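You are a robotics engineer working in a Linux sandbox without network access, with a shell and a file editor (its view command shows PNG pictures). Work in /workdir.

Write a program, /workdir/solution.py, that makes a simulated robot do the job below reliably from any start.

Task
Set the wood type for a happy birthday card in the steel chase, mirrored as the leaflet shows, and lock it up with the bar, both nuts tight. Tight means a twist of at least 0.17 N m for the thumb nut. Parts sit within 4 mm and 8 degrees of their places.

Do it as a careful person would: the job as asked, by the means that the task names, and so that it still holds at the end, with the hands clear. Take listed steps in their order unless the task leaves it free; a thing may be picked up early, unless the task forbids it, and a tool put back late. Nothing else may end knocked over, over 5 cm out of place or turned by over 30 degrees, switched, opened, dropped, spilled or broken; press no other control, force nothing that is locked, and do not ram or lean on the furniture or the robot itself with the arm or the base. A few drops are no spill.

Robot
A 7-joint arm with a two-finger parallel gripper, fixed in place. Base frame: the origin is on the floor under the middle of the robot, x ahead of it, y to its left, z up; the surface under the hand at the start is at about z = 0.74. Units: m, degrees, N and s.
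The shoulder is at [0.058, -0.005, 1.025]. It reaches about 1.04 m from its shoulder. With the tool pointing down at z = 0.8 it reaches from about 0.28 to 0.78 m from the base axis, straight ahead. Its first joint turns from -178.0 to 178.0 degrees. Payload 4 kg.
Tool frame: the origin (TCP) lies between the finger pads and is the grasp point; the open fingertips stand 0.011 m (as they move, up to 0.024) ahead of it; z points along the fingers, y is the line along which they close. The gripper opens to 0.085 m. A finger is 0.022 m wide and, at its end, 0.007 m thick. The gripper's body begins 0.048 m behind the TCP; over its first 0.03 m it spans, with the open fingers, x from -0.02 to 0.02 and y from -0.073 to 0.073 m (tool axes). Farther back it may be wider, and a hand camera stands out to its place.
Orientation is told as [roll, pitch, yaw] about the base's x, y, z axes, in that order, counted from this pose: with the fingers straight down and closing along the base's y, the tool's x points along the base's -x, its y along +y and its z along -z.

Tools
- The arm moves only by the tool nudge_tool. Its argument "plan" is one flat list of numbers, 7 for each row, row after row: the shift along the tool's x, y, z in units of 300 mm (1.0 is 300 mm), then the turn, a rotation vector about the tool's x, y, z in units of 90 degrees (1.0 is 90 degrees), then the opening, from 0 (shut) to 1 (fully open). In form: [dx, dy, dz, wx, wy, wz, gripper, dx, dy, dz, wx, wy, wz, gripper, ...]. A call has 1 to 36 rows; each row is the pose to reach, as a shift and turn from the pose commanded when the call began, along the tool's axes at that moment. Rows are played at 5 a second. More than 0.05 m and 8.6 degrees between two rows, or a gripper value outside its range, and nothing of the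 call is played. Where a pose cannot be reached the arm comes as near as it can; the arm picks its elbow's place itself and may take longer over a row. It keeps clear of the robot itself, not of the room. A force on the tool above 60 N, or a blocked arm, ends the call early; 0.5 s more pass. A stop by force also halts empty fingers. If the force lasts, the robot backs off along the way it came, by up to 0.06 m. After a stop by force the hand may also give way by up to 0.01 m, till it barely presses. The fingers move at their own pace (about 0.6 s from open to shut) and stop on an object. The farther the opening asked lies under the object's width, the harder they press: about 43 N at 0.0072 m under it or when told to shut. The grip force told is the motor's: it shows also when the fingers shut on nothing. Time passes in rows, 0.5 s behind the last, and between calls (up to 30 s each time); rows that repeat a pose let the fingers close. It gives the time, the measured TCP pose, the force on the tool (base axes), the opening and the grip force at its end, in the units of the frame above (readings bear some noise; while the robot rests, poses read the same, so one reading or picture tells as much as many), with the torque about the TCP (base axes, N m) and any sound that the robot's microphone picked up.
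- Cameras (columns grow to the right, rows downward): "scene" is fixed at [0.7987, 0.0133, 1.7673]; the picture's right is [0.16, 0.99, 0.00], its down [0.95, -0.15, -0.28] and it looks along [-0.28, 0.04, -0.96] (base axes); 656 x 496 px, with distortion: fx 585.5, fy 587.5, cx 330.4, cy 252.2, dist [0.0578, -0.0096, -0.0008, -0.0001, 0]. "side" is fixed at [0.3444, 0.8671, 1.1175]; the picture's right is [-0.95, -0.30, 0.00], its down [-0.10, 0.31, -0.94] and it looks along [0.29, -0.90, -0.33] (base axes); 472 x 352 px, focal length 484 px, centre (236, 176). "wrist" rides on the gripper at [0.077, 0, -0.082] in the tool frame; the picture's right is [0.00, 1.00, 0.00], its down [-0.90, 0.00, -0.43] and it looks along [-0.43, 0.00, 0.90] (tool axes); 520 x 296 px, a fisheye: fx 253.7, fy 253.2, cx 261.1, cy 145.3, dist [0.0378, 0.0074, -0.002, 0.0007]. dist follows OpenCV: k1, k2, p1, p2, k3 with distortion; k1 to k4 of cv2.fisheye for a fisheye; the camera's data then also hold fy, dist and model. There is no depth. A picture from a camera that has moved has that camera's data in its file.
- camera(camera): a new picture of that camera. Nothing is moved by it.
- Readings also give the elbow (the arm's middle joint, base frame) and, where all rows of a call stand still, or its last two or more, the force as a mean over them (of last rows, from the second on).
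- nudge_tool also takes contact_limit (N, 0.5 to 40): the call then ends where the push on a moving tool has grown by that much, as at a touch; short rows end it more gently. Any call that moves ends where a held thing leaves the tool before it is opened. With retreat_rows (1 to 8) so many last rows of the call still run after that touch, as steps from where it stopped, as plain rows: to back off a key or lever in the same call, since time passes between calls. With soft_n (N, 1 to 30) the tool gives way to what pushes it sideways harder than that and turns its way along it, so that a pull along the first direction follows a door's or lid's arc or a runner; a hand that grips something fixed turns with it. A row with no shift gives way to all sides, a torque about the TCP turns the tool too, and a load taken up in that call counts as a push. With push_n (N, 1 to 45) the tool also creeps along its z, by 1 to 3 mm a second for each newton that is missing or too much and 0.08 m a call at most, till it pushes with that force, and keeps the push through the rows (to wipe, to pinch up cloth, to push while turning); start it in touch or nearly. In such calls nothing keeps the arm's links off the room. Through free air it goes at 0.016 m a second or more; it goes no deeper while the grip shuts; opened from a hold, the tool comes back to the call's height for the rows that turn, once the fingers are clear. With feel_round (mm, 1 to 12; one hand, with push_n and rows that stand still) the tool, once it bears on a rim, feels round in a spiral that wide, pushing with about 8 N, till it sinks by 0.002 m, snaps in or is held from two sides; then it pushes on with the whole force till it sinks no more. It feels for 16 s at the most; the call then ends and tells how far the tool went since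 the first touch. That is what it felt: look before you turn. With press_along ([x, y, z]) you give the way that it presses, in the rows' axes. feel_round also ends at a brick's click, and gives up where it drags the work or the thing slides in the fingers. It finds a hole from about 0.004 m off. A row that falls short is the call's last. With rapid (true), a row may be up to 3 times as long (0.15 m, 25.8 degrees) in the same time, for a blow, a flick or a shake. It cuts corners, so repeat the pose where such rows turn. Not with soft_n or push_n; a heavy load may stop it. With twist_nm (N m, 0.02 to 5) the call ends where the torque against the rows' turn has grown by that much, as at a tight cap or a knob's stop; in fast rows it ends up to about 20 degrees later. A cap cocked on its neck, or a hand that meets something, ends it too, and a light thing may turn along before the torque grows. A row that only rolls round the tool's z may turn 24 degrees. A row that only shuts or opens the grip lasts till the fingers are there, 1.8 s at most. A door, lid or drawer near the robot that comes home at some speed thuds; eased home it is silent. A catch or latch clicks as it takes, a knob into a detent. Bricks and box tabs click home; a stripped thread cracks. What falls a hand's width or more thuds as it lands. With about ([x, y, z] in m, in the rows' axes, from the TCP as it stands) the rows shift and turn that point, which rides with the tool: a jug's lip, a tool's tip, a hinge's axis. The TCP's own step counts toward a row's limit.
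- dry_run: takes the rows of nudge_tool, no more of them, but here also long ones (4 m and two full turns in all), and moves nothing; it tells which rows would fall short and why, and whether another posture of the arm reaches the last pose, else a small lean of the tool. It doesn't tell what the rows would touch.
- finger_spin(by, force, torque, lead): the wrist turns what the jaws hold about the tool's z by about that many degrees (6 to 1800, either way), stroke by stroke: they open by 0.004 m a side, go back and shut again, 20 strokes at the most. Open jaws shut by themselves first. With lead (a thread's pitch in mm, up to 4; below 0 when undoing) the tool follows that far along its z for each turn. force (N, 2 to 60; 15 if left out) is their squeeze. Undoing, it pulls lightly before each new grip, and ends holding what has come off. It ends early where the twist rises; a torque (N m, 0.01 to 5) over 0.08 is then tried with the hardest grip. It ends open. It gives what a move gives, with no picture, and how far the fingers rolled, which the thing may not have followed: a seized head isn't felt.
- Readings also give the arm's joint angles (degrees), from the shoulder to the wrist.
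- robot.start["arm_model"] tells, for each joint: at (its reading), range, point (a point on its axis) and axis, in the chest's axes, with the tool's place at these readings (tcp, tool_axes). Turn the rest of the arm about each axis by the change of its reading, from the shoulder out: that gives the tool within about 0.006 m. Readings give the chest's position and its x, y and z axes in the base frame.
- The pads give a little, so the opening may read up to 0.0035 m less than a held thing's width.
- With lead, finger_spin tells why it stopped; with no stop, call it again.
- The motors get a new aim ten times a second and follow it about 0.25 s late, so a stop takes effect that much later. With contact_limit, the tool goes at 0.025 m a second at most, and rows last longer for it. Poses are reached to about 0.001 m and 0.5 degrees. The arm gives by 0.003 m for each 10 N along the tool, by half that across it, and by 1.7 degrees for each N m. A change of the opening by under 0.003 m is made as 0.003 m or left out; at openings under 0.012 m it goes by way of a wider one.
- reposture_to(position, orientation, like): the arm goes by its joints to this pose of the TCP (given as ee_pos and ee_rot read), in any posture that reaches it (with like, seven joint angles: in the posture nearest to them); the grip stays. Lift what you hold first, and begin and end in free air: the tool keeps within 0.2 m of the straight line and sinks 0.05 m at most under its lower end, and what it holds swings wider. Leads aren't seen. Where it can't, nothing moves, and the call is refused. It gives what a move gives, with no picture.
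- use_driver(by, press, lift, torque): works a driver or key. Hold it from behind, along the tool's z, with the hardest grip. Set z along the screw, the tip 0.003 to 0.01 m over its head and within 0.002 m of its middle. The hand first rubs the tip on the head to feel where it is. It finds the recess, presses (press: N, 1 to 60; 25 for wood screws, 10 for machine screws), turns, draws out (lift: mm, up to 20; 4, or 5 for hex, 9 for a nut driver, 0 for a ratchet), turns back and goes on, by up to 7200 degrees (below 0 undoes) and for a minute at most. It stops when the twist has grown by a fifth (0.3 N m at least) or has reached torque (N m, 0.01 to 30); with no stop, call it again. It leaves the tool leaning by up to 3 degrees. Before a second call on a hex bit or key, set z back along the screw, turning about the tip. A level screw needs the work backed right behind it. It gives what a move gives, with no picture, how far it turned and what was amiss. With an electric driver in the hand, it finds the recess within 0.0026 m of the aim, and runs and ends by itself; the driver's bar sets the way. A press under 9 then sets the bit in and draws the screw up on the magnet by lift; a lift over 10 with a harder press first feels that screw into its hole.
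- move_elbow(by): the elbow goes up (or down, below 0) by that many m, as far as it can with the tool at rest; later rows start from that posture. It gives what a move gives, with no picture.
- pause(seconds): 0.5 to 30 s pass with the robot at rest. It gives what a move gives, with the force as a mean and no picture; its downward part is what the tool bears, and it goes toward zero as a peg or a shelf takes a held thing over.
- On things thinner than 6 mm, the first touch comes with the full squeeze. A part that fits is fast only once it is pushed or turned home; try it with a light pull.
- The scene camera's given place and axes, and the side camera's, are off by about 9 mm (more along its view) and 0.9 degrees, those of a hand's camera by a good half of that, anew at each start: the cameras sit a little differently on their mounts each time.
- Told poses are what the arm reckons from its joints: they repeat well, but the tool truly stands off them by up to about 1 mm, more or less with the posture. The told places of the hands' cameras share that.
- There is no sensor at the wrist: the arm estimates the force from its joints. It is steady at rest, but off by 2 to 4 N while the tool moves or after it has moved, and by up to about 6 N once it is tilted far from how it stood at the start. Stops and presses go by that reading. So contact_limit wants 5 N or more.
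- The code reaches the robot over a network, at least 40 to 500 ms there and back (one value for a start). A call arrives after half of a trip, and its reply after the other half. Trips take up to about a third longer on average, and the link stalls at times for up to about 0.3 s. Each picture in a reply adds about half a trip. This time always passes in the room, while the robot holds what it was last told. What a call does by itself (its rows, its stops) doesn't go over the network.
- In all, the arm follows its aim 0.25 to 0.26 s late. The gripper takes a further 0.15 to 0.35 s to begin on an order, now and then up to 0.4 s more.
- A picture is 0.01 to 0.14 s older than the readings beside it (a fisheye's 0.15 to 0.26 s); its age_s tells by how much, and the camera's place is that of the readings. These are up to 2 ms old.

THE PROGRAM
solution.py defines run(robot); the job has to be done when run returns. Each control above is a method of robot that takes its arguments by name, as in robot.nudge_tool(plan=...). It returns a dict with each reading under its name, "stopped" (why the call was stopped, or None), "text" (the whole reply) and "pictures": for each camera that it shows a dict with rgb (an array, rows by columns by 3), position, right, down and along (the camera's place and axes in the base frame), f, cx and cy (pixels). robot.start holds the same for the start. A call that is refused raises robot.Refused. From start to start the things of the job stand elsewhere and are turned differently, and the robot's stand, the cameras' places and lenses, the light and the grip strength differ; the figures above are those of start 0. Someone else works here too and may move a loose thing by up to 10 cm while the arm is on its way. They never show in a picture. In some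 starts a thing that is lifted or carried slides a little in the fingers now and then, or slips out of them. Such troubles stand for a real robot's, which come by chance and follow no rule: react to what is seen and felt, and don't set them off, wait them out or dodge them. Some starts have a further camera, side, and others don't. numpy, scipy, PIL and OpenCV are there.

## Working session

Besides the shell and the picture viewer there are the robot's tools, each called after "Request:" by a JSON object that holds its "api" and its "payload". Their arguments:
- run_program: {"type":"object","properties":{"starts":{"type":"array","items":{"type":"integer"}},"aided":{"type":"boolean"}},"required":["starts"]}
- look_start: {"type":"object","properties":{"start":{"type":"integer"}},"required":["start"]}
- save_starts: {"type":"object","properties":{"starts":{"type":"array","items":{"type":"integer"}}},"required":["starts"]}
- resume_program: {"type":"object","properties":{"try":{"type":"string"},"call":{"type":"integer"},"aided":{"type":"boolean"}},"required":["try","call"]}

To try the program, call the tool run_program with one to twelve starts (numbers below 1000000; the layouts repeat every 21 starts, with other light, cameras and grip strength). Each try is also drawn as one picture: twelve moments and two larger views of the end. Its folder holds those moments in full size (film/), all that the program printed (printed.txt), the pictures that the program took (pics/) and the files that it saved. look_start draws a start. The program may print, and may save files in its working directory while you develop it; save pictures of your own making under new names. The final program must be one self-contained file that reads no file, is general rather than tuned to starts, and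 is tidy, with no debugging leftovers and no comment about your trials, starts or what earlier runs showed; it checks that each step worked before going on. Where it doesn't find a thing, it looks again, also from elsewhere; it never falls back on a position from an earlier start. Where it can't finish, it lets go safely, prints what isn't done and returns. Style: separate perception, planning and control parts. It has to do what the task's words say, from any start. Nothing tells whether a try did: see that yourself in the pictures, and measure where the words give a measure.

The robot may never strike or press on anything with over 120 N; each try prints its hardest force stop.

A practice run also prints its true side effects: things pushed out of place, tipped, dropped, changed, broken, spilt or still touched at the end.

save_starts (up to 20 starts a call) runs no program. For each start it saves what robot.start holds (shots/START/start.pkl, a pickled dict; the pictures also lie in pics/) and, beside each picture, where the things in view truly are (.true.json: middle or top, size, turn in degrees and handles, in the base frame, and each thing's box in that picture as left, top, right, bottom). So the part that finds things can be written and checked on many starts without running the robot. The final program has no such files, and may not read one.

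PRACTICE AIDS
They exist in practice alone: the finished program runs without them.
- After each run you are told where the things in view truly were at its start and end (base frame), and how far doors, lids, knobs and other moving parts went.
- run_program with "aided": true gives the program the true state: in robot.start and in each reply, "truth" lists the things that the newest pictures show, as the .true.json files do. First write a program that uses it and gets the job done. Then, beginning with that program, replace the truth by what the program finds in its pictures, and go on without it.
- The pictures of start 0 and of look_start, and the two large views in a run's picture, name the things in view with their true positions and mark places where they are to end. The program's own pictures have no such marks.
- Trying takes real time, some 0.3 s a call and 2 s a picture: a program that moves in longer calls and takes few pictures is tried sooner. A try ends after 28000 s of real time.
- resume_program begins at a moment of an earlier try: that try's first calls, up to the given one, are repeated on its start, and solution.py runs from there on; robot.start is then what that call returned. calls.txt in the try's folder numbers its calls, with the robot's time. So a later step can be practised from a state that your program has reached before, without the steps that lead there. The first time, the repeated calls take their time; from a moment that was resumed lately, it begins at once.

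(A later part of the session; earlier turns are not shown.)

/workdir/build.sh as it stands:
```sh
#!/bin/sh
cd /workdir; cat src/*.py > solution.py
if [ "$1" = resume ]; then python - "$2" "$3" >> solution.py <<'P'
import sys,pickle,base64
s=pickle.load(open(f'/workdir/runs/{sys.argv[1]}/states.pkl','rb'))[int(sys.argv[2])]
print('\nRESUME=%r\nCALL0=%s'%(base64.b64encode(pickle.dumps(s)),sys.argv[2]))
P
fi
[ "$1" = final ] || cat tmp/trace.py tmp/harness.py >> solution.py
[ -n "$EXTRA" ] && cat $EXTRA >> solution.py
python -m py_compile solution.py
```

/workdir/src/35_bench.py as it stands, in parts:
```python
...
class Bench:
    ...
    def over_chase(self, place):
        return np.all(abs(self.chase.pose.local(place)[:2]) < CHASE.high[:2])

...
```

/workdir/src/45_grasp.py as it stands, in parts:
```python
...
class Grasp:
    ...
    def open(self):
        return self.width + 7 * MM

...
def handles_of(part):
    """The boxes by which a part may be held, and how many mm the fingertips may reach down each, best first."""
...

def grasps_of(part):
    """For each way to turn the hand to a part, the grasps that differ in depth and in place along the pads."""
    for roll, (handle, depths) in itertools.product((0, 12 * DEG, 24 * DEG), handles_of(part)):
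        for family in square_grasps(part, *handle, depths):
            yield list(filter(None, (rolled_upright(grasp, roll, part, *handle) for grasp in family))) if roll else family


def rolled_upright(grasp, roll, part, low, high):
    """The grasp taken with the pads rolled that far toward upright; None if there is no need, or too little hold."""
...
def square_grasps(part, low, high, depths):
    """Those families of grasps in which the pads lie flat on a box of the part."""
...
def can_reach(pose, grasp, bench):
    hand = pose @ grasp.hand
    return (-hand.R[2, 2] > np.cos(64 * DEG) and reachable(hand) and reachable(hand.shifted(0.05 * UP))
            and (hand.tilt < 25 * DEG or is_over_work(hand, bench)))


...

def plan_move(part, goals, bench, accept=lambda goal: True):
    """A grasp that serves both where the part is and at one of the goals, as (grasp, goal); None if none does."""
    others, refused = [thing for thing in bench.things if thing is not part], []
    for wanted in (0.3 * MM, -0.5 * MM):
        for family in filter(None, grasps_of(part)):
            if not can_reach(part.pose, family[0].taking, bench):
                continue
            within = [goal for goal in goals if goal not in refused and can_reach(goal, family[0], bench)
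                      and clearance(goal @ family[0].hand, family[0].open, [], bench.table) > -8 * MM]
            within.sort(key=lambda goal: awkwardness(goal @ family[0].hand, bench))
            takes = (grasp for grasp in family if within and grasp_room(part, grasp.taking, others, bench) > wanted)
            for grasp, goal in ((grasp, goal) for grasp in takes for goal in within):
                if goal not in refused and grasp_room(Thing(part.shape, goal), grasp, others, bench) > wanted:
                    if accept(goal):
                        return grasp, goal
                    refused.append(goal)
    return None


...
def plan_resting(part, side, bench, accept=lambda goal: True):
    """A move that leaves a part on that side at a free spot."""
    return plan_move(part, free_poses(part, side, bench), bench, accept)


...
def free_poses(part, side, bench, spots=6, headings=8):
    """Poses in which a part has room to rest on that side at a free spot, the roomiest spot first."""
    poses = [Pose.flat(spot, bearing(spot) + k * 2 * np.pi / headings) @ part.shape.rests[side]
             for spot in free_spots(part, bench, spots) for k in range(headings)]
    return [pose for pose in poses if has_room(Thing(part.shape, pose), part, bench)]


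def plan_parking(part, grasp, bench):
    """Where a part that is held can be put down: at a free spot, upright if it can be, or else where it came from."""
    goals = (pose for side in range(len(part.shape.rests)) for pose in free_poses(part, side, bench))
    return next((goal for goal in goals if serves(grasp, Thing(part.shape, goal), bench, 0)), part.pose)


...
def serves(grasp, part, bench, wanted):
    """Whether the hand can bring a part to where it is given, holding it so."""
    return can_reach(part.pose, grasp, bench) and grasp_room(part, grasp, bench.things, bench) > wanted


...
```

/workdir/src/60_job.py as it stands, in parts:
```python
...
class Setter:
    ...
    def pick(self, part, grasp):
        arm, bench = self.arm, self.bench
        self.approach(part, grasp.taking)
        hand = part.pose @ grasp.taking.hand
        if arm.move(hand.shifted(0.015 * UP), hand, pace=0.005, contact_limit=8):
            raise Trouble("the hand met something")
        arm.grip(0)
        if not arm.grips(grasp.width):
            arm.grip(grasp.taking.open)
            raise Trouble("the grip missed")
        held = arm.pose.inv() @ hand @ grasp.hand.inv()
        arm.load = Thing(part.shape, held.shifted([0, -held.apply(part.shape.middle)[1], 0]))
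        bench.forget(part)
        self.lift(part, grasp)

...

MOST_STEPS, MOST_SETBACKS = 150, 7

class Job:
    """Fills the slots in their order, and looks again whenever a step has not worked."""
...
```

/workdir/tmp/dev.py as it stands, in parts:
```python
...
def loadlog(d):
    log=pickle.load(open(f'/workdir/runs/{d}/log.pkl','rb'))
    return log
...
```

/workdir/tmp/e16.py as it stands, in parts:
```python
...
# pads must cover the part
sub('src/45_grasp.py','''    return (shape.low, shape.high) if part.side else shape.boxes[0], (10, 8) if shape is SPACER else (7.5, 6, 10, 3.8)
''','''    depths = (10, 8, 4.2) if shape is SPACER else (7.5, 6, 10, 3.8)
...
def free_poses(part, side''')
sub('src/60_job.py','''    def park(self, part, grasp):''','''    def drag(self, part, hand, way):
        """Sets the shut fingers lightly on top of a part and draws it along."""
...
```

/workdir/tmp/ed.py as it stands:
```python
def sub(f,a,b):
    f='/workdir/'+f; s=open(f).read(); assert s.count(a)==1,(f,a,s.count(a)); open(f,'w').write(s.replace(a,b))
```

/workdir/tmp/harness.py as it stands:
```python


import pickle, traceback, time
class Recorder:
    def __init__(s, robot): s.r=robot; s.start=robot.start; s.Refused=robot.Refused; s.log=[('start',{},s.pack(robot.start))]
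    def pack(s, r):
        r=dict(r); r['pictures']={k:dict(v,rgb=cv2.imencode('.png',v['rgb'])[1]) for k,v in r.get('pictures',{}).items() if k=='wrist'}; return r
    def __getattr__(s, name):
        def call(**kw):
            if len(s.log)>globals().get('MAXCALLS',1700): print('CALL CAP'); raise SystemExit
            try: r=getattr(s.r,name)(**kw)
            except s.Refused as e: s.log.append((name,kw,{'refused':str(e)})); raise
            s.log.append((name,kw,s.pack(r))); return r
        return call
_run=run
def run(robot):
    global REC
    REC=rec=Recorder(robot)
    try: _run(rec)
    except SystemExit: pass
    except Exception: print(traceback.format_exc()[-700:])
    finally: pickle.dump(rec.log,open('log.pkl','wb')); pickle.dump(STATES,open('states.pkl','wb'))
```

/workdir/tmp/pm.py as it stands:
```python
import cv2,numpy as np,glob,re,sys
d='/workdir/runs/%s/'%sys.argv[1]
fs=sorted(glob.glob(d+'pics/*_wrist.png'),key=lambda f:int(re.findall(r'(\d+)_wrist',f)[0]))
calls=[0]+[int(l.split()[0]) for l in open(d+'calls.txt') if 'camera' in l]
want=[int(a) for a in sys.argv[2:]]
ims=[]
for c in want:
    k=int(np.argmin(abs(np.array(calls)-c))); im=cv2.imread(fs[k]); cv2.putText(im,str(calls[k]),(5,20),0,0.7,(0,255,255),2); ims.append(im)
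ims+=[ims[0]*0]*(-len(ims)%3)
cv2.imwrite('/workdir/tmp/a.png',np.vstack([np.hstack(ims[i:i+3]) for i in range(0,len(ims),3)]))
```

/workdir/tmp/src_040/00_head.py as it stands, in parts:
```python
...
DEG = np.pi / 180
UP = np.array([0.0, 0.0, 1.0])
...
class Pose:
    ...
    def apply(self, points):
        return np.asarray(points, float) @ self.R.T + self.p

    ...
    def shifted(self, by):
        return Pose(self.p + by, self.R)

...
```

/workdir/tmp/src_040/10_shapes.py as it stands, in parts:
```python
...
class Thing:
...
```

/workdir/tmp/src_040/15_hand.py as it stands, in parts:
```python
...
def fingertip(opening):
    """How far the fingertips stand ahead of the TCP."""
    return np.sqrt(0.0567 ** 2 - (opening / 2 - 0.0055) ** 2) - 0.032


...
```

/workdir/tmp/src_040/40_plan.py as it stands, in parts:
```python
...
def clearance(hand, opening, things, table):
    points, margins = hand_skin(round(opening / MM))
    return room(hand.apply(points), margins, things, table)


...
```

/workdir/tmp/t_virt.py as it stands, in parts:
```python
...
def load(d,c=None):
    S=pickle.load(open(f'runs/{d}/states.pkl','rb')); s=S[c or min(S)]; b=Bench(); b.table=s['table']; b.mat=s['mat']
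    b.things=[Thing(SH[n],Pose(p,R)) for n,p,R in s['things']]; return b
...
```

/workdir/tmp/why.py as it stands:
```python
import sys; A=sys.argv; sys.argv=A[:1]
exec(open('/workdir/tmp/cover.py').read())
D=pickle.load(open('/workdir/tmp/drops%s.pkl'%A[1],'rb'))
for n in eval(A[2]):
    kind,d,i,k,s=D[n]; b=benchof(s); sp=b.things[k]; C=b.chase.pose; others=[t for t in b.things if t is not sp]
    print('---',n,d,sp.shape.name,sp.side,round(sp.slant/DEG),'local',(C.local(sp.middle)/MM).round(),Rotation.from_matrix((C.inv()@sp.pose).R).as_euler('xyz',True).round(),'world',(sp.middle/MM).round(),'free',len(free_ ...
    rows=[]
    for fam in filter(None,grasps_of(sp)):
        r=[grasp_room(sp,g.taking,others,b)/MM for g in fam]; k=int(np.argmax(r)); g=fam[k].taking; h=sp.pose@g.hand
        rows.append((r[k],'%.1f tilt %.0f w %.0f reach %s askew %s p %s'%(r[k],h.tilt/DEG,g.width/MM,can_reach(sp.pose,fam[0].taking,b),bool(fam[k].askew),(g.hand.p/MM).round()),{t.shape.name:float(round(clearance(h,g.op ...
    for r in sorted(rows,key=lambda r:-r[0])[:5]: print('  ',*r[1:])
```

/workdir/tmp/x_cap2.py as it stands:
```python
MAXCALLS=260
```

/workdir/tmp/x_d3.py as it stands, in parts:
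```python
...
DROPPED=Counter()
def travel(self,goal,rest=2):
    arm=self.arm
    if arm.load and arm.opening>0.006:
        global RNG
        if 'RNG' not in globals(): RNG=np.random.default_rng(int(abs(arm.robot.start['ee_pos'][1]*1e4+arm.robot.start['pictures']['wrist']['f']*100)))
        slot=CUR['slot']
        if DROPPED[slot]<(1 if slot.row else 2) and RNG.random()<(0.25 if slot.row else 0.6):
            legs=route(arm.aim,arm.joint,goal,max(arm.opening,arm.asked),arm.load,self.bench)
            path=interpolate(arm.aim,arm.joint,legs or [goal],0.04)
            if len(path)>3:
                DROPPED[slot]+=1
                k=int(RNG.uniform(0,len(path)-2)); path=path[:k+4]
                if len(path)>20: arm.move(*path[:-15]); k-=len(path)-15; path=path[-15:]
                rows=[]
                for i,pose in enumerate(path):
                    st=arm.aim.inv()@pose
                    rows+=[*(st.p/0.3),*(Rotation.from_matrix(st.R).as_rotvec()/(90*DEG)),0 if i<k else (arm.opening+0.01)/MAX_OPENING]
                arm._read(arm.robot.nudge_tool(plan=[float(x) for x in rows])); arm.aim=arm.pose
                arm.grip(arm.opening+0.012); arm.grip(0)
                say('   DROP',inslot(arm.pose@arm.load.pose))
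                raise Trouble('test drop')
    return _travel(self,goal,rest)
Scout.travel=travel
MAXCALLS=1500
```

Request:
{"api": "resume_program", "payload": {"try": "041_start20028", "call": 306}}

```text
start 20028: the program ran to its end; ended at 788 s after 110 calls; force stops 0; side effects: none; picture: runs/043_start20028/film.png
truly, at the start (base frame, m): type chase middle [0.601, -0.048, 0.751], turned -91.0 degrees; daisy block middle [0.65, 0.277, 0.757], turned -87.0 degrees; letter h block middle [0.587, 0.182, 0.757], turned -173.0 degrees; letter a block middle [0.65, 0.225, 0.757], turned -92.0 degrees; letter p block middle [0.59, 0.277, 0.757], turned -93.0 degrees; letter p block middle [0.65, -0.377, 0.757], turned -93.0 degrees; letter y block middle [0.65, 0.173, 0.757], turned -90.0 degrees; daisy block middle [0.655, -0.322, 0.757], turned -132.0 degrees; letter b block middle [0.59, -0.377, 0.757], turned -92.0 degrees; letter i block middle [0.71, 0.173, 0.757], turned -91.0 degrees; letter r block middle [0.59, -0.273, 0.757], turned -89.0 degrees; letter t block middle [0.696, 0.235, 0.757], turned -179.0 degrees; letter h block middle [0.717, -0.371, 0.757], turned 131.0 degrees; letter d block middle [0.59, 0.225, 0.757], turned -91.0 degrees; letter a block middle [0.59, -0.325, 0.757], turned -87.0 degrees; letter y block middle [0.722, -0.274, 0.757], turned 78.0 degrees
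truly, at the end (base frame, m): type chase middle [0.601, -0.048, 0.751], turned -91.0 degrees; daisy block middle [0.636, 0.02, 0.758], turned -91.0 degrees; letter h block middle [0.634, -0.091, 0.758], turned 89.0 degrees; letter a block middle [0.634, -0.069, 0.758], turned -91.0 degrees; letter p block middle [0.635, -0.048, 0.758], turned -91.0 degrees; letter p block middle [0.635, -0.026, 0.758], turned -91.0 degrees; letter y block middle [0.635, -0.005, 0.758], turned -91.0 degrees; daisy block middle [0.634, -0.116, 0.758], turned 90.0 degrees; letter b block middle [0.581, -0.119, 0.758], turned -91.0 degrees; letter i block middle [0.581, -0.101, 0.758], turned -91.0 degrees; letter r block middle [0.581, -0.084, 0.758], turned -91.0 degrees; letter t block middle [0.581, -0.062, 0.758], turned -90.0 degrees; letter h block middle [0.58, -0.041, 0.758], turned -90.0 degrees; letter d block middle [0.581, -0.019, 0.758], turned -90.0 degrees; letter a block middle [0.581, 0.002, 0.758], turned -90.0 degrees; letter y block middle [0.582, 0.024, 0.758], turned -90.0 degrees
#89 the bar trouble: it has slid too far in the fingers
#92 recovery trouble: out of reach
#94 recovery trouble: out of reach
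#96 recovery trouble: out of reach
#98 recovery trouble: out of reach
#100 recovery trouble: out of reach
#102 recovery trouble: out of reach
#104 recovery trouble: out of reach
Stopped (out of reach). Not done: the bar, the left nut, the right nut.
```

```bash
cd /workdir; cut -c1-200 runs/043_start20028/trace.txt | head -50; cat > tmp/q5.py <<'P'
exec(open('/workdir/tmp/dev.py').read())
log=loadlog(sys.argv[1])
for i,(n,k,r) in enumerate(log):
    if int(sys.argv[2])<=i<=int(sys.argv[3]) and n!='camera': print(i,n,len(k.get('plan',[]))//7,r.get('ee_pos'),r.get('ee_rot'),r.get('opening'),r.get('joint angles'),r.get('stopped'),[l[:200] for l in r.get('text','').split('\n') if 'reach' in l])
P
python tmp/q5.py 043_start20028 78 110; python tmp/pm.py 043_start20028 66 70 75 77 83 89
```

```text
   adopt [] ['1.34', '1.27', '1.06', '0.78'] doubt ['bar', 'bar', 'bar']
   adopt [('bar', 4, '0', '687.5 -47.7 749.2')] ['0.60'] doubt []
   examined bar 687.2 -47.4 749.2 5 -> [('bar', 4)]
   adopt [] ['1.40', '1.37', '1.02', '0.94', '0.94', '0.92'] doubt ['spacer', 'spacer', 'spacer']
   examined spacer 607.4 -48.8 765.3 5 -> [('spacer', 0)]
known chase leaflet tray tray board bar spacer nut nut E L * Y T A D R P * Y H H A I P B | missing [] table 740.7
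   chase True 0.78 -0.2 -0.4 0.1 -0.0 0.0 -0.0
== #80 t712 the bar
   confirm bar True 0.67 moved 0.2 0.2 0.0 -0.0 -0.0 0.0 
   #86 picked at 687.5 -47.9 749.1 side 4 slant 0 w 6.8 open 7.2 grasp 0.0 -30.9 3.4 tilt 90 j -8.3 69.0 -16.1 35.8 14.9 88.3 87.7
   in hand: ('0.2 0.2 0.1 0.4 -0.1 0.0', '0.39')
  !! TROUBLE #89 it has slid too far in the fingers
  recover #89 
   #92 move STOP out of reach at -1.7 129.0 52.6 -106.3 0.6 -0.4 F -0.9 0.9 -2.3
  !! TROUBLE in recovery #92 out of reach
  recover #92 
   #94 move STOP out of reach at -1.9 129.2 54.7 -106.3 0.6 -0.4 F -1.2 1.2 -2.4
  !! TROUBLE in recovery #94 out of reach
  recover #94 afresh
   #96 move STOP out of reach at -1.8 129.2 54.8 -106.3 0.6 -0.4 F -1.3 1.2 -2.6
  !! TROUBLE in recovery #96 out of reach
  recover #96 
   #98 move STOP out of reach at -1.8 129.2 54.8 -106.3 0.6 -0.4 F -1.1 1.3 -2.5
  !! TROUBLE in recovery #98 out of reach
  recover #98 
   #100 move STOP out of reach at -1.8 129.2 54.8 -106.3 0.6 -0.4 F -1.3 1.3 -2.5
  !! TROUBLE in recovery #100 out of reach
  recover #100 afresh
   #102 move STOP out of reach at -1.8 129.2 54.8 -106.3 0.6 -0.4 F -1.2 1.2 -2.8
  !! TROUBLE in recovery #102 out of reach
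  recover #102 
   #104 move STOP out of reach at -1.8 129.2 54.8 -106.3 0.6 -0.4 F -1.2 1.4 -2.6
  !! TROUBLE in recovery #104 out of reach
   #106 move STOP out of reach at -1.8 129.2 54.8 -106.3 0.6 -0.4 F -1.2 1.3 -2.4
   #107 move STOP stopped in row 13: the force on the tool chan at -1.9 129.0 12.0 -106.3 0.6 -0.4 F 0.1 1.3 -2.3
   #109 move STOP out of reach at 700.2 -47.5 872.1 F 0.0 -0.2 -0.8
79 nudge_tool 5 [0.7032, -0.0353, 0.8827] [-7.9, 0.9, 89.4] 0.0852 [6.5, 48.2, 20.1, 65.4, -16.9, 61.0, -77.0] None []
81 nudge_tool 23 [0.6899, -0.0475, 0.8216] [-10.1, -2.5, -105.2] 0.0168 [-8.1, 66.2, -14.1, 38.0, 12.8, 87.2, 73.9] None []
82 nudge_tool 4 [0.6893, -0.0485, 0.8158] [-11.9, 0.0, -91.1] 0.0168 [-8.3, 68.3, -16.2, 34.9, 14.9, 90.0, 87.8] None []
84 nudge_tool 8 [0.6893, -0.0478, 0.781] [-11.9, 0.0, -91.2] 0.0168 [-8.4, 70.3, -16.0, 36.9, 15.1, 86.0, 87.5] None []
85 nudge_tool 3 [0.6891, -0.0479, 0.7819] [-12.0, 0.0, -91.1] 0.0072 [-8.4, 70.3, -16.0, 36.8, 15.1, 86.2, 87.5] None []
86 nudge_tool 5 [0.6896, -0.0477, 0.8017] [-11.9, 0.0, -91.2] 0.0072 [-8.3, 69.0, -16.1, 35.8, 14.9, 88.3, 87.7] None []
87 nudge_tool 23 [0.4509, -0.1939, 0.8301] [2.8, -0.5, 104.9] 0.0072 [-10.2, 35.5, 22.7, 104.0, -15.8, 46.2, -34.5] None []
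88 nudge_tool 9 [0.3751, -0.2398, 0.8305] [-0.2, 0.2, 52.5] 0.0072 [-11.8, 32.6, 35.9, 114.8, -28.3, 41.2, -62.3] None []
90 nudge_tool 3 [0.3752, -0.2397, 0.8304] [-0.2, 0.2, 52.6] 0.0072 [-11.8, 32.6, 35.9, 114.8, -28.3, 41.2, -62.2] None []
91 nudge_tool 24 [0.6304, -0.0889, 0.8268] [0.0, 0.3, -137.5] 0.0072 [-14.2, 48.5, -9.8, 74.7, 8.4, 57.3, 45.7] None []
92 nudge_tool 11 [0.6999, -0.0481, 0.8264] [-16.1, 0.0, -91.2] 0.0072 [-4.6, 80.3, -14.5, 5.2, 15.0, 110.7, 92.2] None ['out of reach, approached as far as the arm can: row 9 (row 9: the arm is stretched; short by 0.0 m and 7.0 degrees)']
93 nudge_tool 3 [0.7002, -0.0486, 0.8271] [-16.0, 0.0, -91.2] 0.0072 [-4.6, 80.2, -14.6, 5.3, 15.0, 110.6, 92.2] None []
94 nudge_tool 4 [0.7001, -0.0479, 0.8285] [-16.1, 0.0, -91.2] 0.0072 [-4.5, 80.4, -14.5, 4.6, 15.0, 111.2, 92.3] None ['out of reach, approached as far as the arm can: row 2 (row 2: the arm is stretched; short by 0.002 m and 7.0 degrees)']
95 nudge_tool 3 [0.7001, -0.048, 0.8285] [-16.1, 0.0, -91.2] 0.0072 [-4.5, 80.4, -14.5, 4.5, 15.0, 111.2, 92.3] None []
96 nudge_tool 3 [0.7001, -0.048, 0.8286] [-16.1, 0.0, -91.2] 0.0072 [-4.5, 80.4, -14.5, 4.5, 15.0, 111.2, 92.3] None ['out of reach, approached as far as the arm can: row 1 (row 1: the arm is stretched; short by 0.002 m and 7.0 degrees)']
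97 nudge_tool 3 [0.7001, -0.048, 0.8285] [-16.1, 0.0, -91.2] 0.0072 [-4.5, 80.4, -14.5, 4.5, 15.0, 111.2, 92.3] None []
98 nudge_tool 3 [0.7001, -0.048, 0.8286] [-16.1, 0.0, -91.2] 0.0072 [-4.5, 80.4, -14.5, 4.5, 15.0, 111.2, 92.3] None ['out of reach, approached as far as the arm can: row 1 (row 1: the arm is stretched; short by 0.003 m and 7.0 degrees)']
99 nudge_tool 3 [0.7001, -0.048, 0.8286] [-16.1, 0.0, -91.2] 0.0072 [-4.5, 80.4, -14.5, 4.5, 15.0, 111.2, 92.3] None []
100 nudge_tool 3 [0.7001, -0.048, 0.8286] [-16.1, 0.0, -91.2] 0.0072 [-4.5, 80.4, -14.5, 4.5, 15.0, 111.2, 92.3] None ['out of reach, approached as far as the arm can: row 1 (row 1: the arm is stretched; short by 0.003 m and 7.0 degrees)']
101 nudge_tool 3 [0.7001, -0.048, 0.8286] [-16.1, 0.0, -91.2] 0.0072 [-4.5, 80.4, -14.5, 4.5, 15.0, 111.2, 92.3] None []
102 nudge_tool 3 [0.7001, -0.048, 0.8286] [-16.1, 0.0, -91.2] 0.0072 [-4.5, 80.4, -14.5, 4.5, 15.0, 111.2, 92.3] None ['out of reach, approached as far as the arm can: row 1 (row 1: the arm is stretched; short by 0.003 m and 7.0 degrees)']
103 nudge_tool 3 [0.7001, -0.048, 0.8286] [-16.1, 0.0, -91.2] 0.0072 [-4.5, 80.4, -14.5, 4.5, 15.0, 111.2, 92.3] None []
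104 nudge_tool 3 [0.7001, -0.048, 0.8286] [-16.1, 0.0, -91.2] 0.0072 [-4.5, 80.4, -14.5, 4.5, 15.0, 111.2, 92.3] None ['out of reach, approached as far as the arm can: row 1 (row 1: the arm is stretched; short by 0.003 m and 7.0 degrees)']
105 nudge_tool 3 [0.7001, -0.048, 0.8286] [-16.1, 0.0, -91.2] 0.0072 [-4.5, 80.4, -14.5, 4.5, 15.0, 111.2, 92.3] None []
106 nudge_tool 3 [0.7001, -0.048, 0.8286] [-16.1, 0.0, -91.2] 0.0072 [-4.5, 80.4, -14.5, 4.5, 15.0, 111.2, 92.3] None ['out of reach, approached as far as the arm can: row 1 (row 1: the arm is stretched; short by 0.003 m and 7.0 degrees)']
107 nudge_tool 36 [0.6998, -0.0479, 0.7858] [-16.1, 0.0, -91.2] 0.0068 [-5.5, 79.9, -14.6, 13.8, 14.7, 102.8, 90.8] stopped in row 13: the force on the tool changed by as much as was asked; the commanded pose now lies on the row's line, as far along as the tool got []
108 nudge_tool 3 [0.6996, -0.0485, 0.7867] [-16.1, 0.0, -91.2] 0.0168 [-5.6, 79.8, -14.6, 14.0, 14.7, 102.7, 90.9] None []
109 nudge_tool 9 [0.7002, -0.0475, 0.8721] [-14.7, 0.0, -91.1] 0.0168 [-3.2, 79.6, -105.4, 1.2, 105.5, 115.4, 91.0] None ['out of reach, approached as far as the arm can: row 7 (row 7: joint 3, 4, 5, 6 at its end (1 is at the shoulder); short by 0.017 m and 1.0 degrees)']
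110 nudge_tool 3 [0.7002, -0.0475, 0.872] [-14.7, 0.0, -91.1] 0.0852 [-3.2, 79.6, -105.4, 1.2, 105.5, 115.4, 91.0] None []
```

View /workdir/runs/043_start20028/film.png

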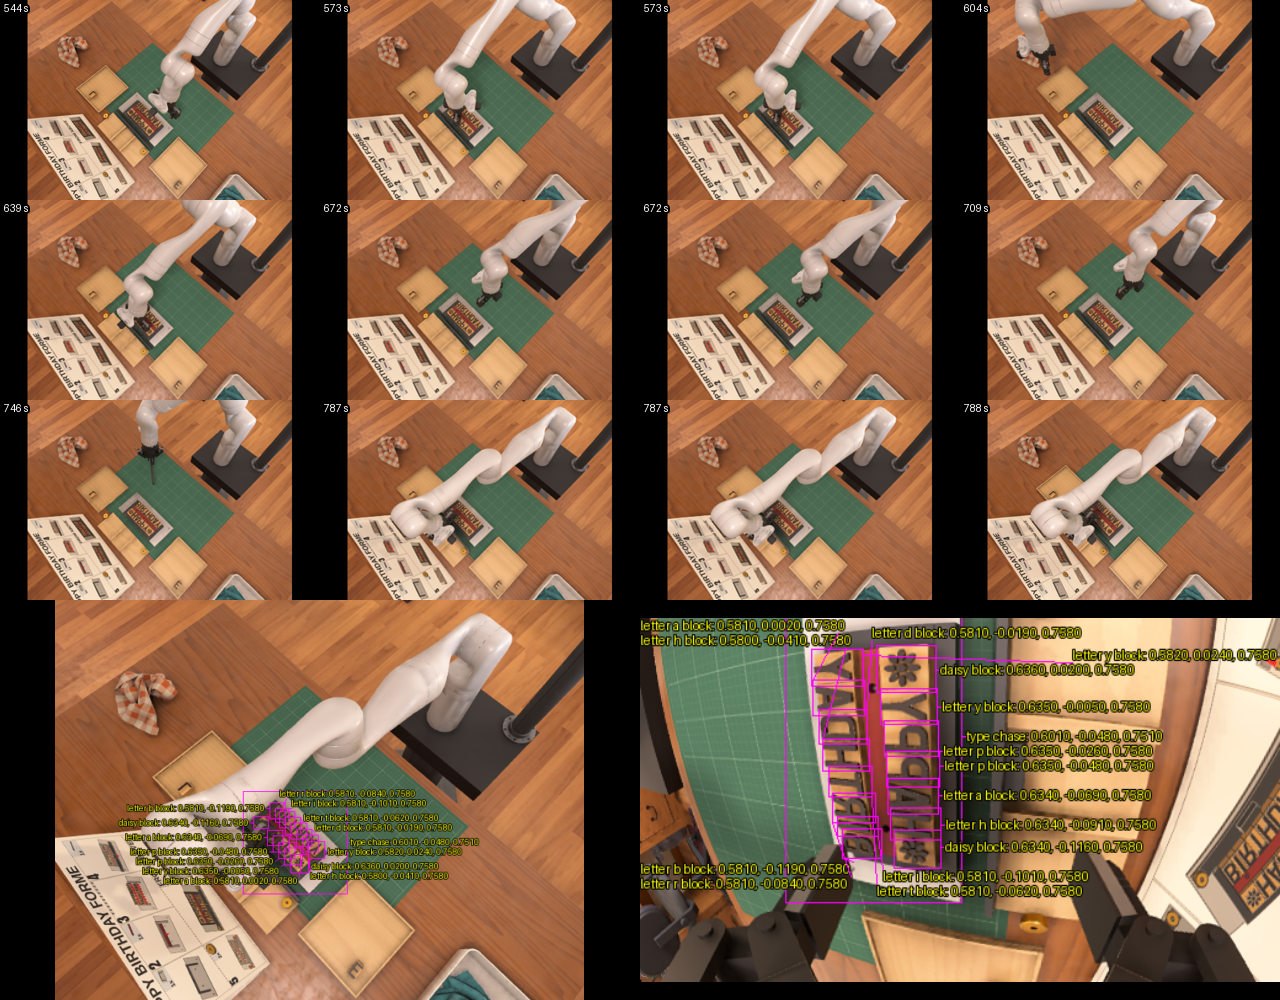

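```bash
cd /workdir && python - <<'P'
import sys; sys.path.insert(0,'tmp')
from ed import sub
sub('src/60_job.py','''        arm.load = Thing(part.shape, held.shifted([0, -held.apply(part.shape.middle)[1], 0]))
''','''        off_middle = (held @ grasp.hand).apply(fingertip(grasp.width) * UP)[1]
        arm.load = Thing(part.shape, held.shifted([0, -off_middle, 0]))
''')
sub('src/45_grasp.py','''    return next((goal for goal in goals if serves(grasp, Thing(part.shape, goal), bench, 0)), part.pose)
''','''    return next((goal for goal in goals if can_reach(goal, grasp, bench)
                 and clearance(goal @ grasp.hand, grasp.open, bench.things, bench.table) > 0), part.pose)
''')
P
echo 'MAXCALLS=130' > tmp/x_cap2.py && EXTRA=tmp/x_cap2.py ./build.sh resume 043_start20028 80; tail -3 runs/043_start20028/calls.txt; grep -n "^8[0-1] \|^38[5-7] " runs/043_start20028/calls.txt
```

```text
414 778.4 s nudge_tool
415 785.1 s nudge_tool
416 787.4 s nudge_tool
80:80 161.2 s nudge_tool
81:81 161.4 s camera
385:385 712.5 s nudge_tool
386:386 712.6 s camera
387:387 730.6 s nudge_tool
```

Request:
{"api": "resume_program", "payload": {"try": "043_start20028", "call": 386}}

```text
start 20028: the program ran to its end; ended at 992 s after 130 calls; force stops 0; side effects: none; picture: runs/044_start20028/film.png
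truly, at the start (base frame, m): type chase middle [0.601, -0.048, 0.751], turned -91.0 degrees; daisy block middle [0.65, 0.277, 0.757], turned -87.0 degrees; letter h block middle [0.587, 0.182, 0.757], turned -173.0 degrees; letter a block middle [0.65, 0.225, 0.757], turned -92.0 degrees; letter p block middle [0.59, 0.277, 0.757], turned -93.0 degrees; letter p block middle [0.65, -0.377, 0.757], turned -93.0 degrees; letter y block middle [0.65, 0.173, 0.757], turned -90.0 degrees; daisy block middle [0.655, -0.322, 0.757], turned -132.0 degrees; letter b block middle [0.59, -0.377, 0.757], turned -92.0 degrees; letter i block middle [0.71, 0.173, 0.757], turned -91.0 degrees; letter r block middle [0.59, -0.273, 0.757], turned -89.0 degrees; letter t block middle [0.696, 0.235, 0.757], turned -179.0 degrees; letter h block middle [0.717, -0.371, 0.757], turned 131.0 degrees; letter d block middle [0.59, 0.225, 0.757], turned -91.0 degrees; letter a block middle [0.59, -0.325, 0.757], turned -87.0 degrees; letter y block middle [0.722, -0.274, 0.757], turned 78.0 degrees
truly, at the end (base frame, m): type chase middle [0.601, -0.048, 0.751], turned -91.0 degrees; daisy block middle [0.636, 0.02, 0.758], turned -91.0 degrees; letter h block middle [0.634, -0.091, 0.758], turned 89.0 degrees; letter a block middle [0.634, -0.069, 0.758], turned -91.0 degrees; letter p block middle [0.635, -0.048, 0.758], turned -91.0 degrees; letter p block middle [0.635, -0.026, 0.758], turned -91.0 degrees; letter y block middle [0.635, -0.005, 0.758], turned -91.0 degrees; daisy block middle [0.634, -0.116, 0.758], turned 90.0 degrees; letter b block middle [0.581, -0.119, 0.758], turned -91.0 degrees; letter i block middle [0.581, -0.101, 0.758], turned -91.0 degrees; letter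 r block middle [0.581, -0.084, 0.758], turned -91.0 degrees; letter t block middle [0.581, -0.062, 0.758], turned -90.0 degrees; letter h block middle [0.58, -0.041, 0.758], turned -90.0 degrees; letter d block middle [0.581, -0.019, 0.758], turned -90.0 degrees; letter a block middle [0.581, 0.002, 0.758], turned -90.0 degrees; letter y block middle [0.582, 0.024, 0.758], turned -90.0 degrees
#94 the bar trouble: it did not come up with the hand
#129 staged bar
#147 staged bar
#167 staged bar
#181 the bar trouble: it did not come up with the hand
#210 the bar trouble: it did not come up with the hand
CALL CAP
```

```bash
cd /workdir && cut -c1-170 runs/044_start20028/trace.txt | head -50; EXTRA=tmp/x_cap2.py ./build.sh resume 040_start109 106
```

```text
   chase True 0.75 -0.1 0.1 -0.0 -0.0 0.0 0.0
== #86 t719 the bar
   confirm bar True 0.61 moved 0.4 0.1 -0.0 -0.0 -0.0 0.1 
   #92 move STOP stopped in row 5: the held thing left the too at -1.2 127.4 25.4 -101.6 0.4 -0.1 F 0.4 -0.5 -2.0
  !! TROUBLE #94 it did not come up with the hand
  recover #94 
   adopt [('bar', 3, '8', '688.3 -47.3 750.3')] ['0.71'] doubt []
   examined bar 689.2 -48.1 750.0 5 -> [('bar', 3)]
   adopt [] ['0.59', '0.58', '0.54', '0.52', '0.51', '0.50'] doubt ['I', 'I']
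   missing []
   chase True 0.77 0.1 0.1 -0.0 -0.0 -0.0 -0.0
== #117 t797 the bar
   confirm bar True 0.61 moved -0.2 -0.2 0.0 -0.0 0.0 -0.2 
   #123 picked at 688.9 -47.6 749.3 side 3 slant 9 w 6.8 open 6.8 grasp 0.0 30.9 3.4 tilt 90 j -5.6 72.5 -7.6 27.4 7.7 95.0 91.1
   in hand: ('0.5 0.0 0.3 0.1 0.1 0.0', '0.58')
   #126 move STOP stopped in row 18: the force on the tool chan at 185.0 -170.3 5.0 83.2 41.7 41.6 F -0.5 0.5 -1.2
   confirm bar True 0.73 moved -0.5 -0.3 0.0 -0.0 0.0 0.3 
   chase True 0.86 0.0 0.1 -0.0 0.0 -0.0 0.0
== #135 t839 the bar
   confirm bar True 0.72 moved -0.4 0.0 0.0 -0.0 0.0 -0.0 
   #140 picked at 374.2 -240.3 750.9 side 1 slant 0 w 38.8 open 40.0 grasp 0.0 16.8 20.2 tilt 90 j -41.8 35.1 -4.1 115.0 5.2 30.3 86.9
   in hand: ('-0.1 -0.2 -0.4 -0.0 0.1 -0.1', '0.66')
   #144 move STOP stopped in row 18: the force on the tool chan at 201.4 -181.7 3.5 -82.8 -41.7 41.5 F -0.8 0.4 -2.0
   confirm bar True 0.47 moved -0.2 0.8 0.0 -0.0 -0.0 0.0 
   elbow 385.9 47.1 1285.9 -> 369.0 -9.0 1310.2 -0.1 -0.7 -0.1 -0.1 -0.0 -0.0 chest axes: [[1.0, 0.0, 0.0], [0.0, 1.0, 0.0], [0.0, 0.0, 1.0]]
   chase True 0.77 -0.4 0.4 -0.1 0.0 -0.0 0.1
== #154 t881 the bar
   confirm bar True 0.66 moved 0.1 -1.7 0.1 -0.0 0.0 -0.0 
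   #160 picked at 375.0 -240.9 751.0 side 1 slant 0 w 38.8 open 40.0 grasp 0.0 18.4 28.9 tilt 60 j -18.1 42.7 -5.9 109.3 42.2 50.0 31.9
   in hand: ('0.0 -0.1 -0.8 -0.1 0.1 -0.0', '0.67')
   #164 move STOP stopped in row 18: the force on the tool chan at 193.6 -175.5 -7.1 0.3 0.2 53.0 F 1.3 -0.4 -2.5
   confirm bar True 0.54 moved 0.2 -0.6 0.0 0.0 -0.0 0.0 
   chase True 0.80 -0.0 -0.2 -0.1 0.0 0.0 0.0
== #173 t921 the bar
   confirm bar True 0.68 moved -0.2 -0.4 0.1 -0.0 0.0 0.1 
   #179 move STOP stopped in row 5: the held thing left the too at 194.2 -175.3 12.6 0.2 -0.1 53.1 F -0.5 0.8 -0.2
  !! TROUBLE #181 it did not come up with the hand
  recover #181 
   adopt [('bar', 0, '0', '375.5 -240.6 751.0')] ['0.54'] doubt []
   examined bar 375.1 -241.1 750.3 4 -> [('bar', 0)]
   adopt [] ['0.57', '0.48', '0.48', '0.42', '0.41', '0.26'] doubt ['I']
   missing []
   chase True 0.86 0.3 -0.3 0.1 0.0 0.0 -0.2
== #203 t976 the bar
   confirm bar True 0.68 moved -0.2 -0.1 -0.0 -0.0 0.0 0.0 
   #208 move STOP stopped in row 5: the held thing left the too at 194.0 -174.5 14.1 0.2 -0.1 53.4 F -0.9 1.5 -0.1
  !! TROUBLE #210 it did not come up with the hand
  recover #210 afresh
```

Request:
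{"api": "resume_program", "payload": {"try": "040_start109", "call": 106}}

```text
start 109: the program ran to its end; ended at 478 s after 130 calls; force stops 0; side effects: sort daisy is still touched; picture: runs/045_start109/film.png
truly, at the start (base frame, m): type chase middle [0.475, -0.11, 0.751], turned -49.0 degrees; daisy block middle [0.6, 0.227, 0.757], turned -87.0 degrees; letter h block middle [0.54, 0.123, 0.757], turned -89.0 degrees; letter a block middle [0.6, 0.175, 0.757], turned -92.0 degrees; letter p block middle [0.54, 0.227, 0.757], turned -93.0 degrees; letter p block middle [0.6, -0.427, 0.757], turned -93.0 degrees; letter y block middle [0.6, 0.123, 0.757], turned -90.0 degrees; daisy block middle [0.531, -0.386, 0.757], turned -87.0 degrees; letter b block middle [0.54, -0.427, 0.757], turned -92.0 degrees; letter i block middle [0.685, 0.107, 0.757], turned 173.0 degrees; letter r block middle [0.55, -0.31, 0.757], turned -104.0 degrees; letter t block middle [0.66, 0.175, 0.757], turned -93.0 degrees; letter h block middle [0.59, -0.37, 0.757], turned 11.0 degrees; letter d block middle [0.54, 0.175, 0.757], turned -91.0 degrees; letter a block middle [0.653, -0.438, 0.757], turned -169.0 degrees; letter y block middle [0.621, -0.312, 0.757], turned -2.0 degrees
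truly, at the end (base frame, m): type chase middle [0.475, -0.11, 0.751], turned -49.0 degrees; daisy block middle [0.456, -0.036, 0.758], turned -49.0 degrees; letter h block middle [0.529, -0.121, 0.758], turned -49.0 degrees; letter a block middle [0.514, -0.104, 0.758], turned -49.0 degrees; letter p block middle [0.5, -0.088, 0.758], turned -49.0 degrees; letter p block middle [0.487, -0.071, 0.758], turned -49.0 degrees; letter y block middle [0.472, -0.055, 0.758], turned -49.0 degrees; daisy block middle [0.531, -0.386, 0.777], turned -87.0 degrees; letter b block middle [0.54, -0.427, 0.757], turned -92.0 degrees; letter i block middle [0.685, 0.107, 0.757], turned 173.0 degrees; letter r block middle [0.55, -0.31, 0.757], turned -104.0 degrees; letter t block middle [0.66, 0.175, 0.757], turned -93.0 degrees; letter h block middle [0.59, -0.37, 0.757], turned 11.0 degrees; letter d block middle [0.54, 0.175, 0.757], turned -91.0 degrees; letter a block middle [0.653, -0.438, 0.757], turned -169.0 degrees; letter y block middle [0.621, -0.312, 0.757], turned -2.0 degrees
CALL CAP
```

```bash
cd /workdir && cut -c1-170 runs/045_start109/trace.txt | head -30
```

```text
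== #106 t246 the spacer
   elbow 334.0 -179.9 1288.0 -> 343.1 -105.0 1318.0 0.1 -0.1 0.5 0.0 0.0 0.0 chest axes: [[1.0, 0.0, 0.0], [0.0, 1.0, 0.0], [0.0, 0.0, 1.0]]
   confirm spacer True 0.80 moved -0.3 0.1 0.0 0.0 0.0 0.0 
   #112 picked at 588.5 -100.2 750.7 side 0 slant 24 w 18.0 open 18.9 grasp 0.0 0.0 31.6 tilt 0 j -19.4 47.7 -14.6 85.1 14.2 49.3 126.4
   in hand: ('-0.7 -0.7 1.1 -0.1 -1.5 0.2', '0.83')
   chase True 0.91 -0.4 0.3 0.0 0.0 0.0 -0.1
   #116 move  at -0.4 -0.1 12.7 -0.1 -0.2 -0.0 F -0.4 1.2 0.7
   #117 move STOP stopped in row 4: the force on the tool chang at -0.1 0.1 9.6 -0.1 -0.1 -0.0 F -1.4 1.2 1.1
   in hand: ('-0.2 0.1 0.7 0.0 -0.9 -0.0', '0.85')
   chase True 0.91 0.3 -0.1 0.0 0.0 0.0 0.0
   #121 move  at -0.2 -0.7 12.8 0.4 0.2 0.0 F -1.2 0.6 0.7
   #122 move STOP stopped in row 6: the force on the tool chang at 0.4 0.5 8.9 0.4 0.3 0.0 F -1.1 0.4 1.8
   in hand: ('-0.1 0.0 0.3 0.0 -0.4 0.0', '0.82')
   chase True 0.89 -0.2 0.3 0.0 -0.0 0.0 0.0
   #126 move  at 0.8 -1.0 13.0 -0.5 -0.0 -0.1 F -1.2 0.9 -0.2
   #127 move STOP stopped in row 5: the force on the tool chang at 0.7 -0.0 8.4 -0.5 0.1 -0.1 F -1.7 0.8 1.2
   in hand: ('-0.1 0.1 0.2 0.0 -0.3 0.0', '0.86')
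   chase True 0.90 0.1 -0.3 0.0 -0.0 0.0 0.0
   #131 move  at 0.5 -1.8 13.1 0.1 -0.4 -0.1 F -1.7 0.4 1.1
   #132 move STOP stopped in row 6: the force on the tool chang at 0.3 -1.7 8.5 0.1 -0.3 -0.1 F -0.7 0.6 2.3
   in hand: ('-0.2 0.0 0.3 0.0 -0.3 0.0', '0.89')
   chase True 0.90 -0.0 0.1 -0.0 0.0 0.0 0.0
   #136 move  at -1.2 0.1 13.1 0.2 -0.1 -0.0 F -0.3 0.8 0.4
   #137 move STOP stopped in row 6: the force on the tool chang at -0.7 0.2 7.9 0.2 -0.0 -0.1 F -1.2 1.4 1.8
   in hand: ('-0.0 0.0 0.2 0.0 -0.1 0.1', '0.88')
   chase True 0.88 0.3 0.0 0.0 -0.0 0.0 0.0
   #141 move  at -0.5 0.8 12.7 -0.0 0.2 0.2 F -1.2 0.4 1.3
   #142 move  at 0.2 1.7 0.1 0.2 0.3 -0.0 F -1.4 2.9 1.6
   chase True 0.88 -0.6 0.0 -0.0 0.0 0.0 -0.0
   confirm spacer True 0.93 moved 0.4 -0.1 -0.0 0.0 0.0 -0.1 slot 0.4 0.2 -0.0 0.0 0.0 -0.1
```

```bash
cd /workdir && python - <<'P'
import sys; sys.path.insert(0,'tmp')
from ed import sub
f='src/45_grasp.py'
sub(f,'''def grasps_of(part):
    """For each way to turn the hand to a part, the grasps that differ in depth and in place along the pads."""
    for roll, (handle, depths) in itertools.product((0, 12 * DEG, 24 * DEG), handles_of(part)):
        for family in square_grasps(part, *handle, depths):
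            yield list(filter(None, (rolled_upright(grasp, roll, part, *handle) for grasp in family))) if roll else family
''','''def grasps_of(part, rolls):
    """For each way to turn the hand to a part, the grasps that differ in depth and in place along the pads."""
    for roll, (handle, depths) in itertools.product(rolls, handles_of(part)):
        for family in square_grasps(part, *handle, depths):
            rolled = (rolled_upright(grasp, roll * DEG, part, *handle) for grasp in family)
            yield list(filter(None, rolled)) if roll else family
''')
sub(f,"def plan_move(part, goals, bench, accept=lambda goal: True):","def plan_move(part, goals, bench, accept=lambda goal: True, rolls=(0,)):")
sub(f,"filter(None, grasps_of(part)):","filter(None, grasps_of(part, rolls)):")
sub(f,"return plan_move(part, free_poses(part, side, bench), bench, accept)","return plan_move(part, free_poses(part, side, bench), bench, accept, rolls=(0, 12, 24))")
P
sed -i 's/grasps_of(sp)/grasps_of(sp,(0,12,24))/' tmp/why.py
cat > tmp/q5.py <<'P'
exec(open('/workdir/tmp/dev.py').read())
log=loadlog(sys.argv[1])
for i,(n,k,r) in enumerate(log):
    if any(a<=i<=b for a,b in eval(sys.argv[2])) and n!='camera': print(i,r['time_s'],len(k.get('plan',[]))//7,r.get('ee_pos'),'F',r['wrist_force'],'M',r['moment'],r.get('opening'),r['gripper_force'],(r.get('stopped') or '')[:150],[l[:100] for l in r.get('text','').split('\n') if 'sound' in l or 'heard' in l or 'thud' in l])
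P
python tmp/q5.py 044_start20028 '[(9,14),(40,43),(96,101),(126,130)]'; grep -h "left the too" runs/03[3-9]*/trace.txt runs/040*/trace.txt | cut -c1-100 | awk '{print $7}' | sort | uniq -c; for f in runs/03[3-6]*/trace.txt; do awk '/^==/{s=$4" "$5} /left the too/{print s}' $f; done | sed 's/^. in/block/; s/left\|right/nut/' | sort | uniq -c; ls -d runs/03[3-6]* | wc -l
```

```text
10 740.8 8 [0.6892, -0.0485, 0.7819] F [0.4, 0.0, 1.9] M [-0.03, 0.08, 0.15] 0.0168 0.1  []
11 742.4 3 [0.689, -0.0483, 0.7819] F [-0.6, 0.2, 2.9] M [-0.06, 0.01, 0.13] 0.0072 19.8  []
12 743.9 5 [0.6896, -0.0484, 0.8017] F [-0.5, -0.4, -2.0] M [0.0, 0.1, 0.16] 0.0 15.9 stopped in row 5: the held thing left the tool; the commanded pose is now the measured one []
13 745.5 3 [0.6895, -0.0484, 0.8019] F [-0.4, -0.3, -1.9] M [-0.06, 0.12, 0.17] 0.014 0.0  []
14 747.2 5 [0.69, -0.0481, 0.8319] F [0.6, -0.9, -0.7] M [0.09, 0.18, 0.09] 0.014 0.1  []
41 813.9 9 [0.69, -0.0477, 0.7807] F [0.4, -0.9, 1.8] M [0.0, 0.02, 0.12] 0.014 0.2  []
42 815.6 3 [0.69, -0.0477, 0.7809] F [0.2, -0.9, 2.4] M [0.0, 0.02, 0.16] 0.0072 19.5  []
43 817.2 5 [0.6904, -0.0476, 0.8008] F [0.7, -1.1, -4.5] M [-0.02, 0.16, 0.0] 0.0068 19.5  []
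97 933.4 9 [0.3733, -0.2425, 0.7726] F [-0.1, -1.0, 1.5] M [0.18, 0.05, 0.17] 0.0464 0.0  []
98 935.2 3 [0.3736, -0.243, 0.773] F [0.5, -0.7, 1.0] M [0.13, 0.24, 0.07] 0.04 20.0  []
99 937.1 5 [0.3742, -0.2432, 0.7927] F [0.8, 0.5, -0.2] M [-0.02, 0.07, 0.05] 0.0296 0.0 stopped in row 5: the held thing left the tool; the commanded pose is now the measured one []
100 938.9 3 [0.374, -0.2431, 0.7925] F [0.3, 0.5, -0.1] M [-0.03, 0.02, 0.06] 0.046 0.0  []
101 940.6 5 [0.3739, -0.2436, 0.8225] F [0.2, -0.6, -0.6] M [0.16, 0.02, 0.17] 0.046 0.0  []
126 985.0 9 [0.375, -0.2428, 0.7722] F [-0.2, -0.5, 0.7] M [0.0, -0.11, 0.12] 0.046 0.1  []
127 986.6 3 [0.3746, -0.2427, 0.7723] F [0.7, -0.6, 0.1] M [0.16, 0.12, 0.05] 0.04 19.4  []
128 988.3 5 [0.375, -0.2422, 0.793] F [1.5, 0.9, -0.1] M [-0.2, 0.22, 0.06] 0.0216 2.9 stopped in row 5: the held thing left the tool; the commanded pose is now the measured one []
129 990.3 3 [0.3749, -0.2422, 0.793] F [1.3, 0.9, -0.2] M [-0.2, 0.2, 0.05] 0.0456 0.1  []
130 992.0 5 [0.3747, -0.2424, 0.8232] F [1.9, -1.5, -0.3] M [0.13, 0.33, 0.16] 0.0456 0.1  []
      1 11:
      1 17:
      4 1:
      1 27:
      6 4:
      5 5:
      4 6:
      6 7:
      4 8:
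     21 block
      3 the bar
      4 the nut
      2 the spacer
26
```

```bash
cd /workdir && cat > tmp/q6.py <<'P'
import pickle,glob,re,numpy as np,os
for d in sorted(glob.glob('/workdir/runs/0[234]*/log.pkl')):
    D=os.path.dirname(d)
    if int(D.split('/')[-1][:3])<25 or not os.path.exists(D+'/trace.txt'): continue
    T=open(D+'/trace.txt').read(); 
    bl=re.findall(r'== #\d+ t\d+ the bar\n(.*?)(?=\n==|\Z)',T,re.S)
    if not bl: continue
    log=pickle.load(open(d,'rb'))
    g=[r['gripper_force'] for n,k,r in log if n=='nudge_tool' and 'opening' in r and k['plan'][-1]==0 and r['opening']>0.01 and not r['stopped']]
    picks=sum(len(re.findall('picked at',b))+len(re.findall('did not come up',b)) for b in bl); slips=sum(b.count('left the too') for b in bl)
    print(D.split('/')[-1],'grip %.1f'%np.median(g),'barpicks',picks,'barslips',slips,'all',T.count('left the too'),'allpicks',T.count('picked at'),'forced',T.count('DROP'))
P
timeout 500 python tmp/q6.py | sort -k3 -n | awk '$7>0 || NR%4==0'
```

```text
044_start20028 grip 19.7 barpicks 6 barslips 3 all 3 allpicks 3 forced 0
027_start25 grip 20.8 barpicks 1 barslips 0 all 0 allpicks 19 forced 0
034_start49 grip 20.8 barpicks 3 barslips 0 all 4 allpicks 37 forced 9
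040_start115 grip 21.8 barpicks 1 barslips 0 all 1 allpicks 35 forced 8
034_start55 grip 23.8 barpicks 2 barslips 0 all 5 allpicks 41 forced 11
036_start93 grip 24.8 barpicks 2 barslips 1 all 6 allpicks 27 forced 0
034_start43 grip 26.8 barpicks 1 barslips 0 all 0 allpicks 30 forced 8
040_start107 grip 29.8 barpicks 1 barslips 0 all 0 allpicks 27 forced 7
036_start99 grip 30.8 barpicks 2 barslips 1 all 1 allpicks 20 forced 0
036_start102 grip 31.8 barpicks 1 barslips 0 all 0 allpicks 19 forced 0
027_start31 grip 33.8 barpicks 1 barslips 0 all 0 allpicks 23 forced 0
027_start28 grip 35.8 barpicks 1 barslips 0 all 6 allpicks 23 forced 0
033_start53 grip 35.8 barpicks 4 barslips 1 all 1 allpicks 29 forced 0
036_start96 grip 37.8 barpicks 1 barslips 0 all 0 allpicks 19 forced 0
036_start84 grip 38.8 barpicks 1 barslips 0 all 0 allpicks 20 forced 0
027_start24 grip 40.8 barpicks 2 barslips 2 all 7 allpicks 24 forced 0
035_start44 grip 40.8 barpicks 1 barslips 0 all 1 allpicks 31 forced 6
040_start113 grip 42.8 barpicks 3 barslips 1 all 1 allpicks 38 forced 8
036_start103 grip 43.8 barpicks 1 barslips 0 all 0 allpicks 19 forced 0
numpy/_core/fromnumeric.py:3860: RuntimeWarning: Mean of empty slice.
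  return _methods._mean(a, axis=axis, dtype=dtype,
numpy/_core/_methods.py:144: RuntimeWarning: invalid value encountered in scalar divide
  ret = ret.dtype.type(ret / rcount)
```

```bash
cd /workdir && python - <<'P'
import sys; sys.path.insert(0,'tmp')
from ed import sub
sub('src/60_job.py',"MOST_STEPS, MOST_SETBACKS = 150, 7","MOST_STEPS, MOST_SETBACKS = 200, 11")
s=open('tmp/x_d3.py').read().replace("DROPPED[slot]<(1 if slot.row else 2) and RNG.random()<(0.25 if slot.row else 0.6)","DROPPED[slot]<3 and (RNG.random()<0.3 or self.bench.over_chase(goal.p))").replace("k=int(RNG.uniform(0,len(path)-2))","k=int(RNG.uniform(0,len(path)-2.5))").replace("MAXCALLS=1500","MAXCALLS=650")
s+='''
_init=Job.__init__
def init(self,robot):
    _init(self,robot); self.slots=[self.slots[0],self.slots[-3]]
Job.__init__=init
_todo=Job.to_do
def to_do(self):
    r=_todo(self)
    if not r: print('DONE',sum(DROPPED.values())); raise SystemExit
    return r
Job.to_do=to_do
'''
open('tmp/x_d4.py','w').write(s)
P
EXTRA=tmp/x_d4.py ./build.sh
```

```text
(no output)
```

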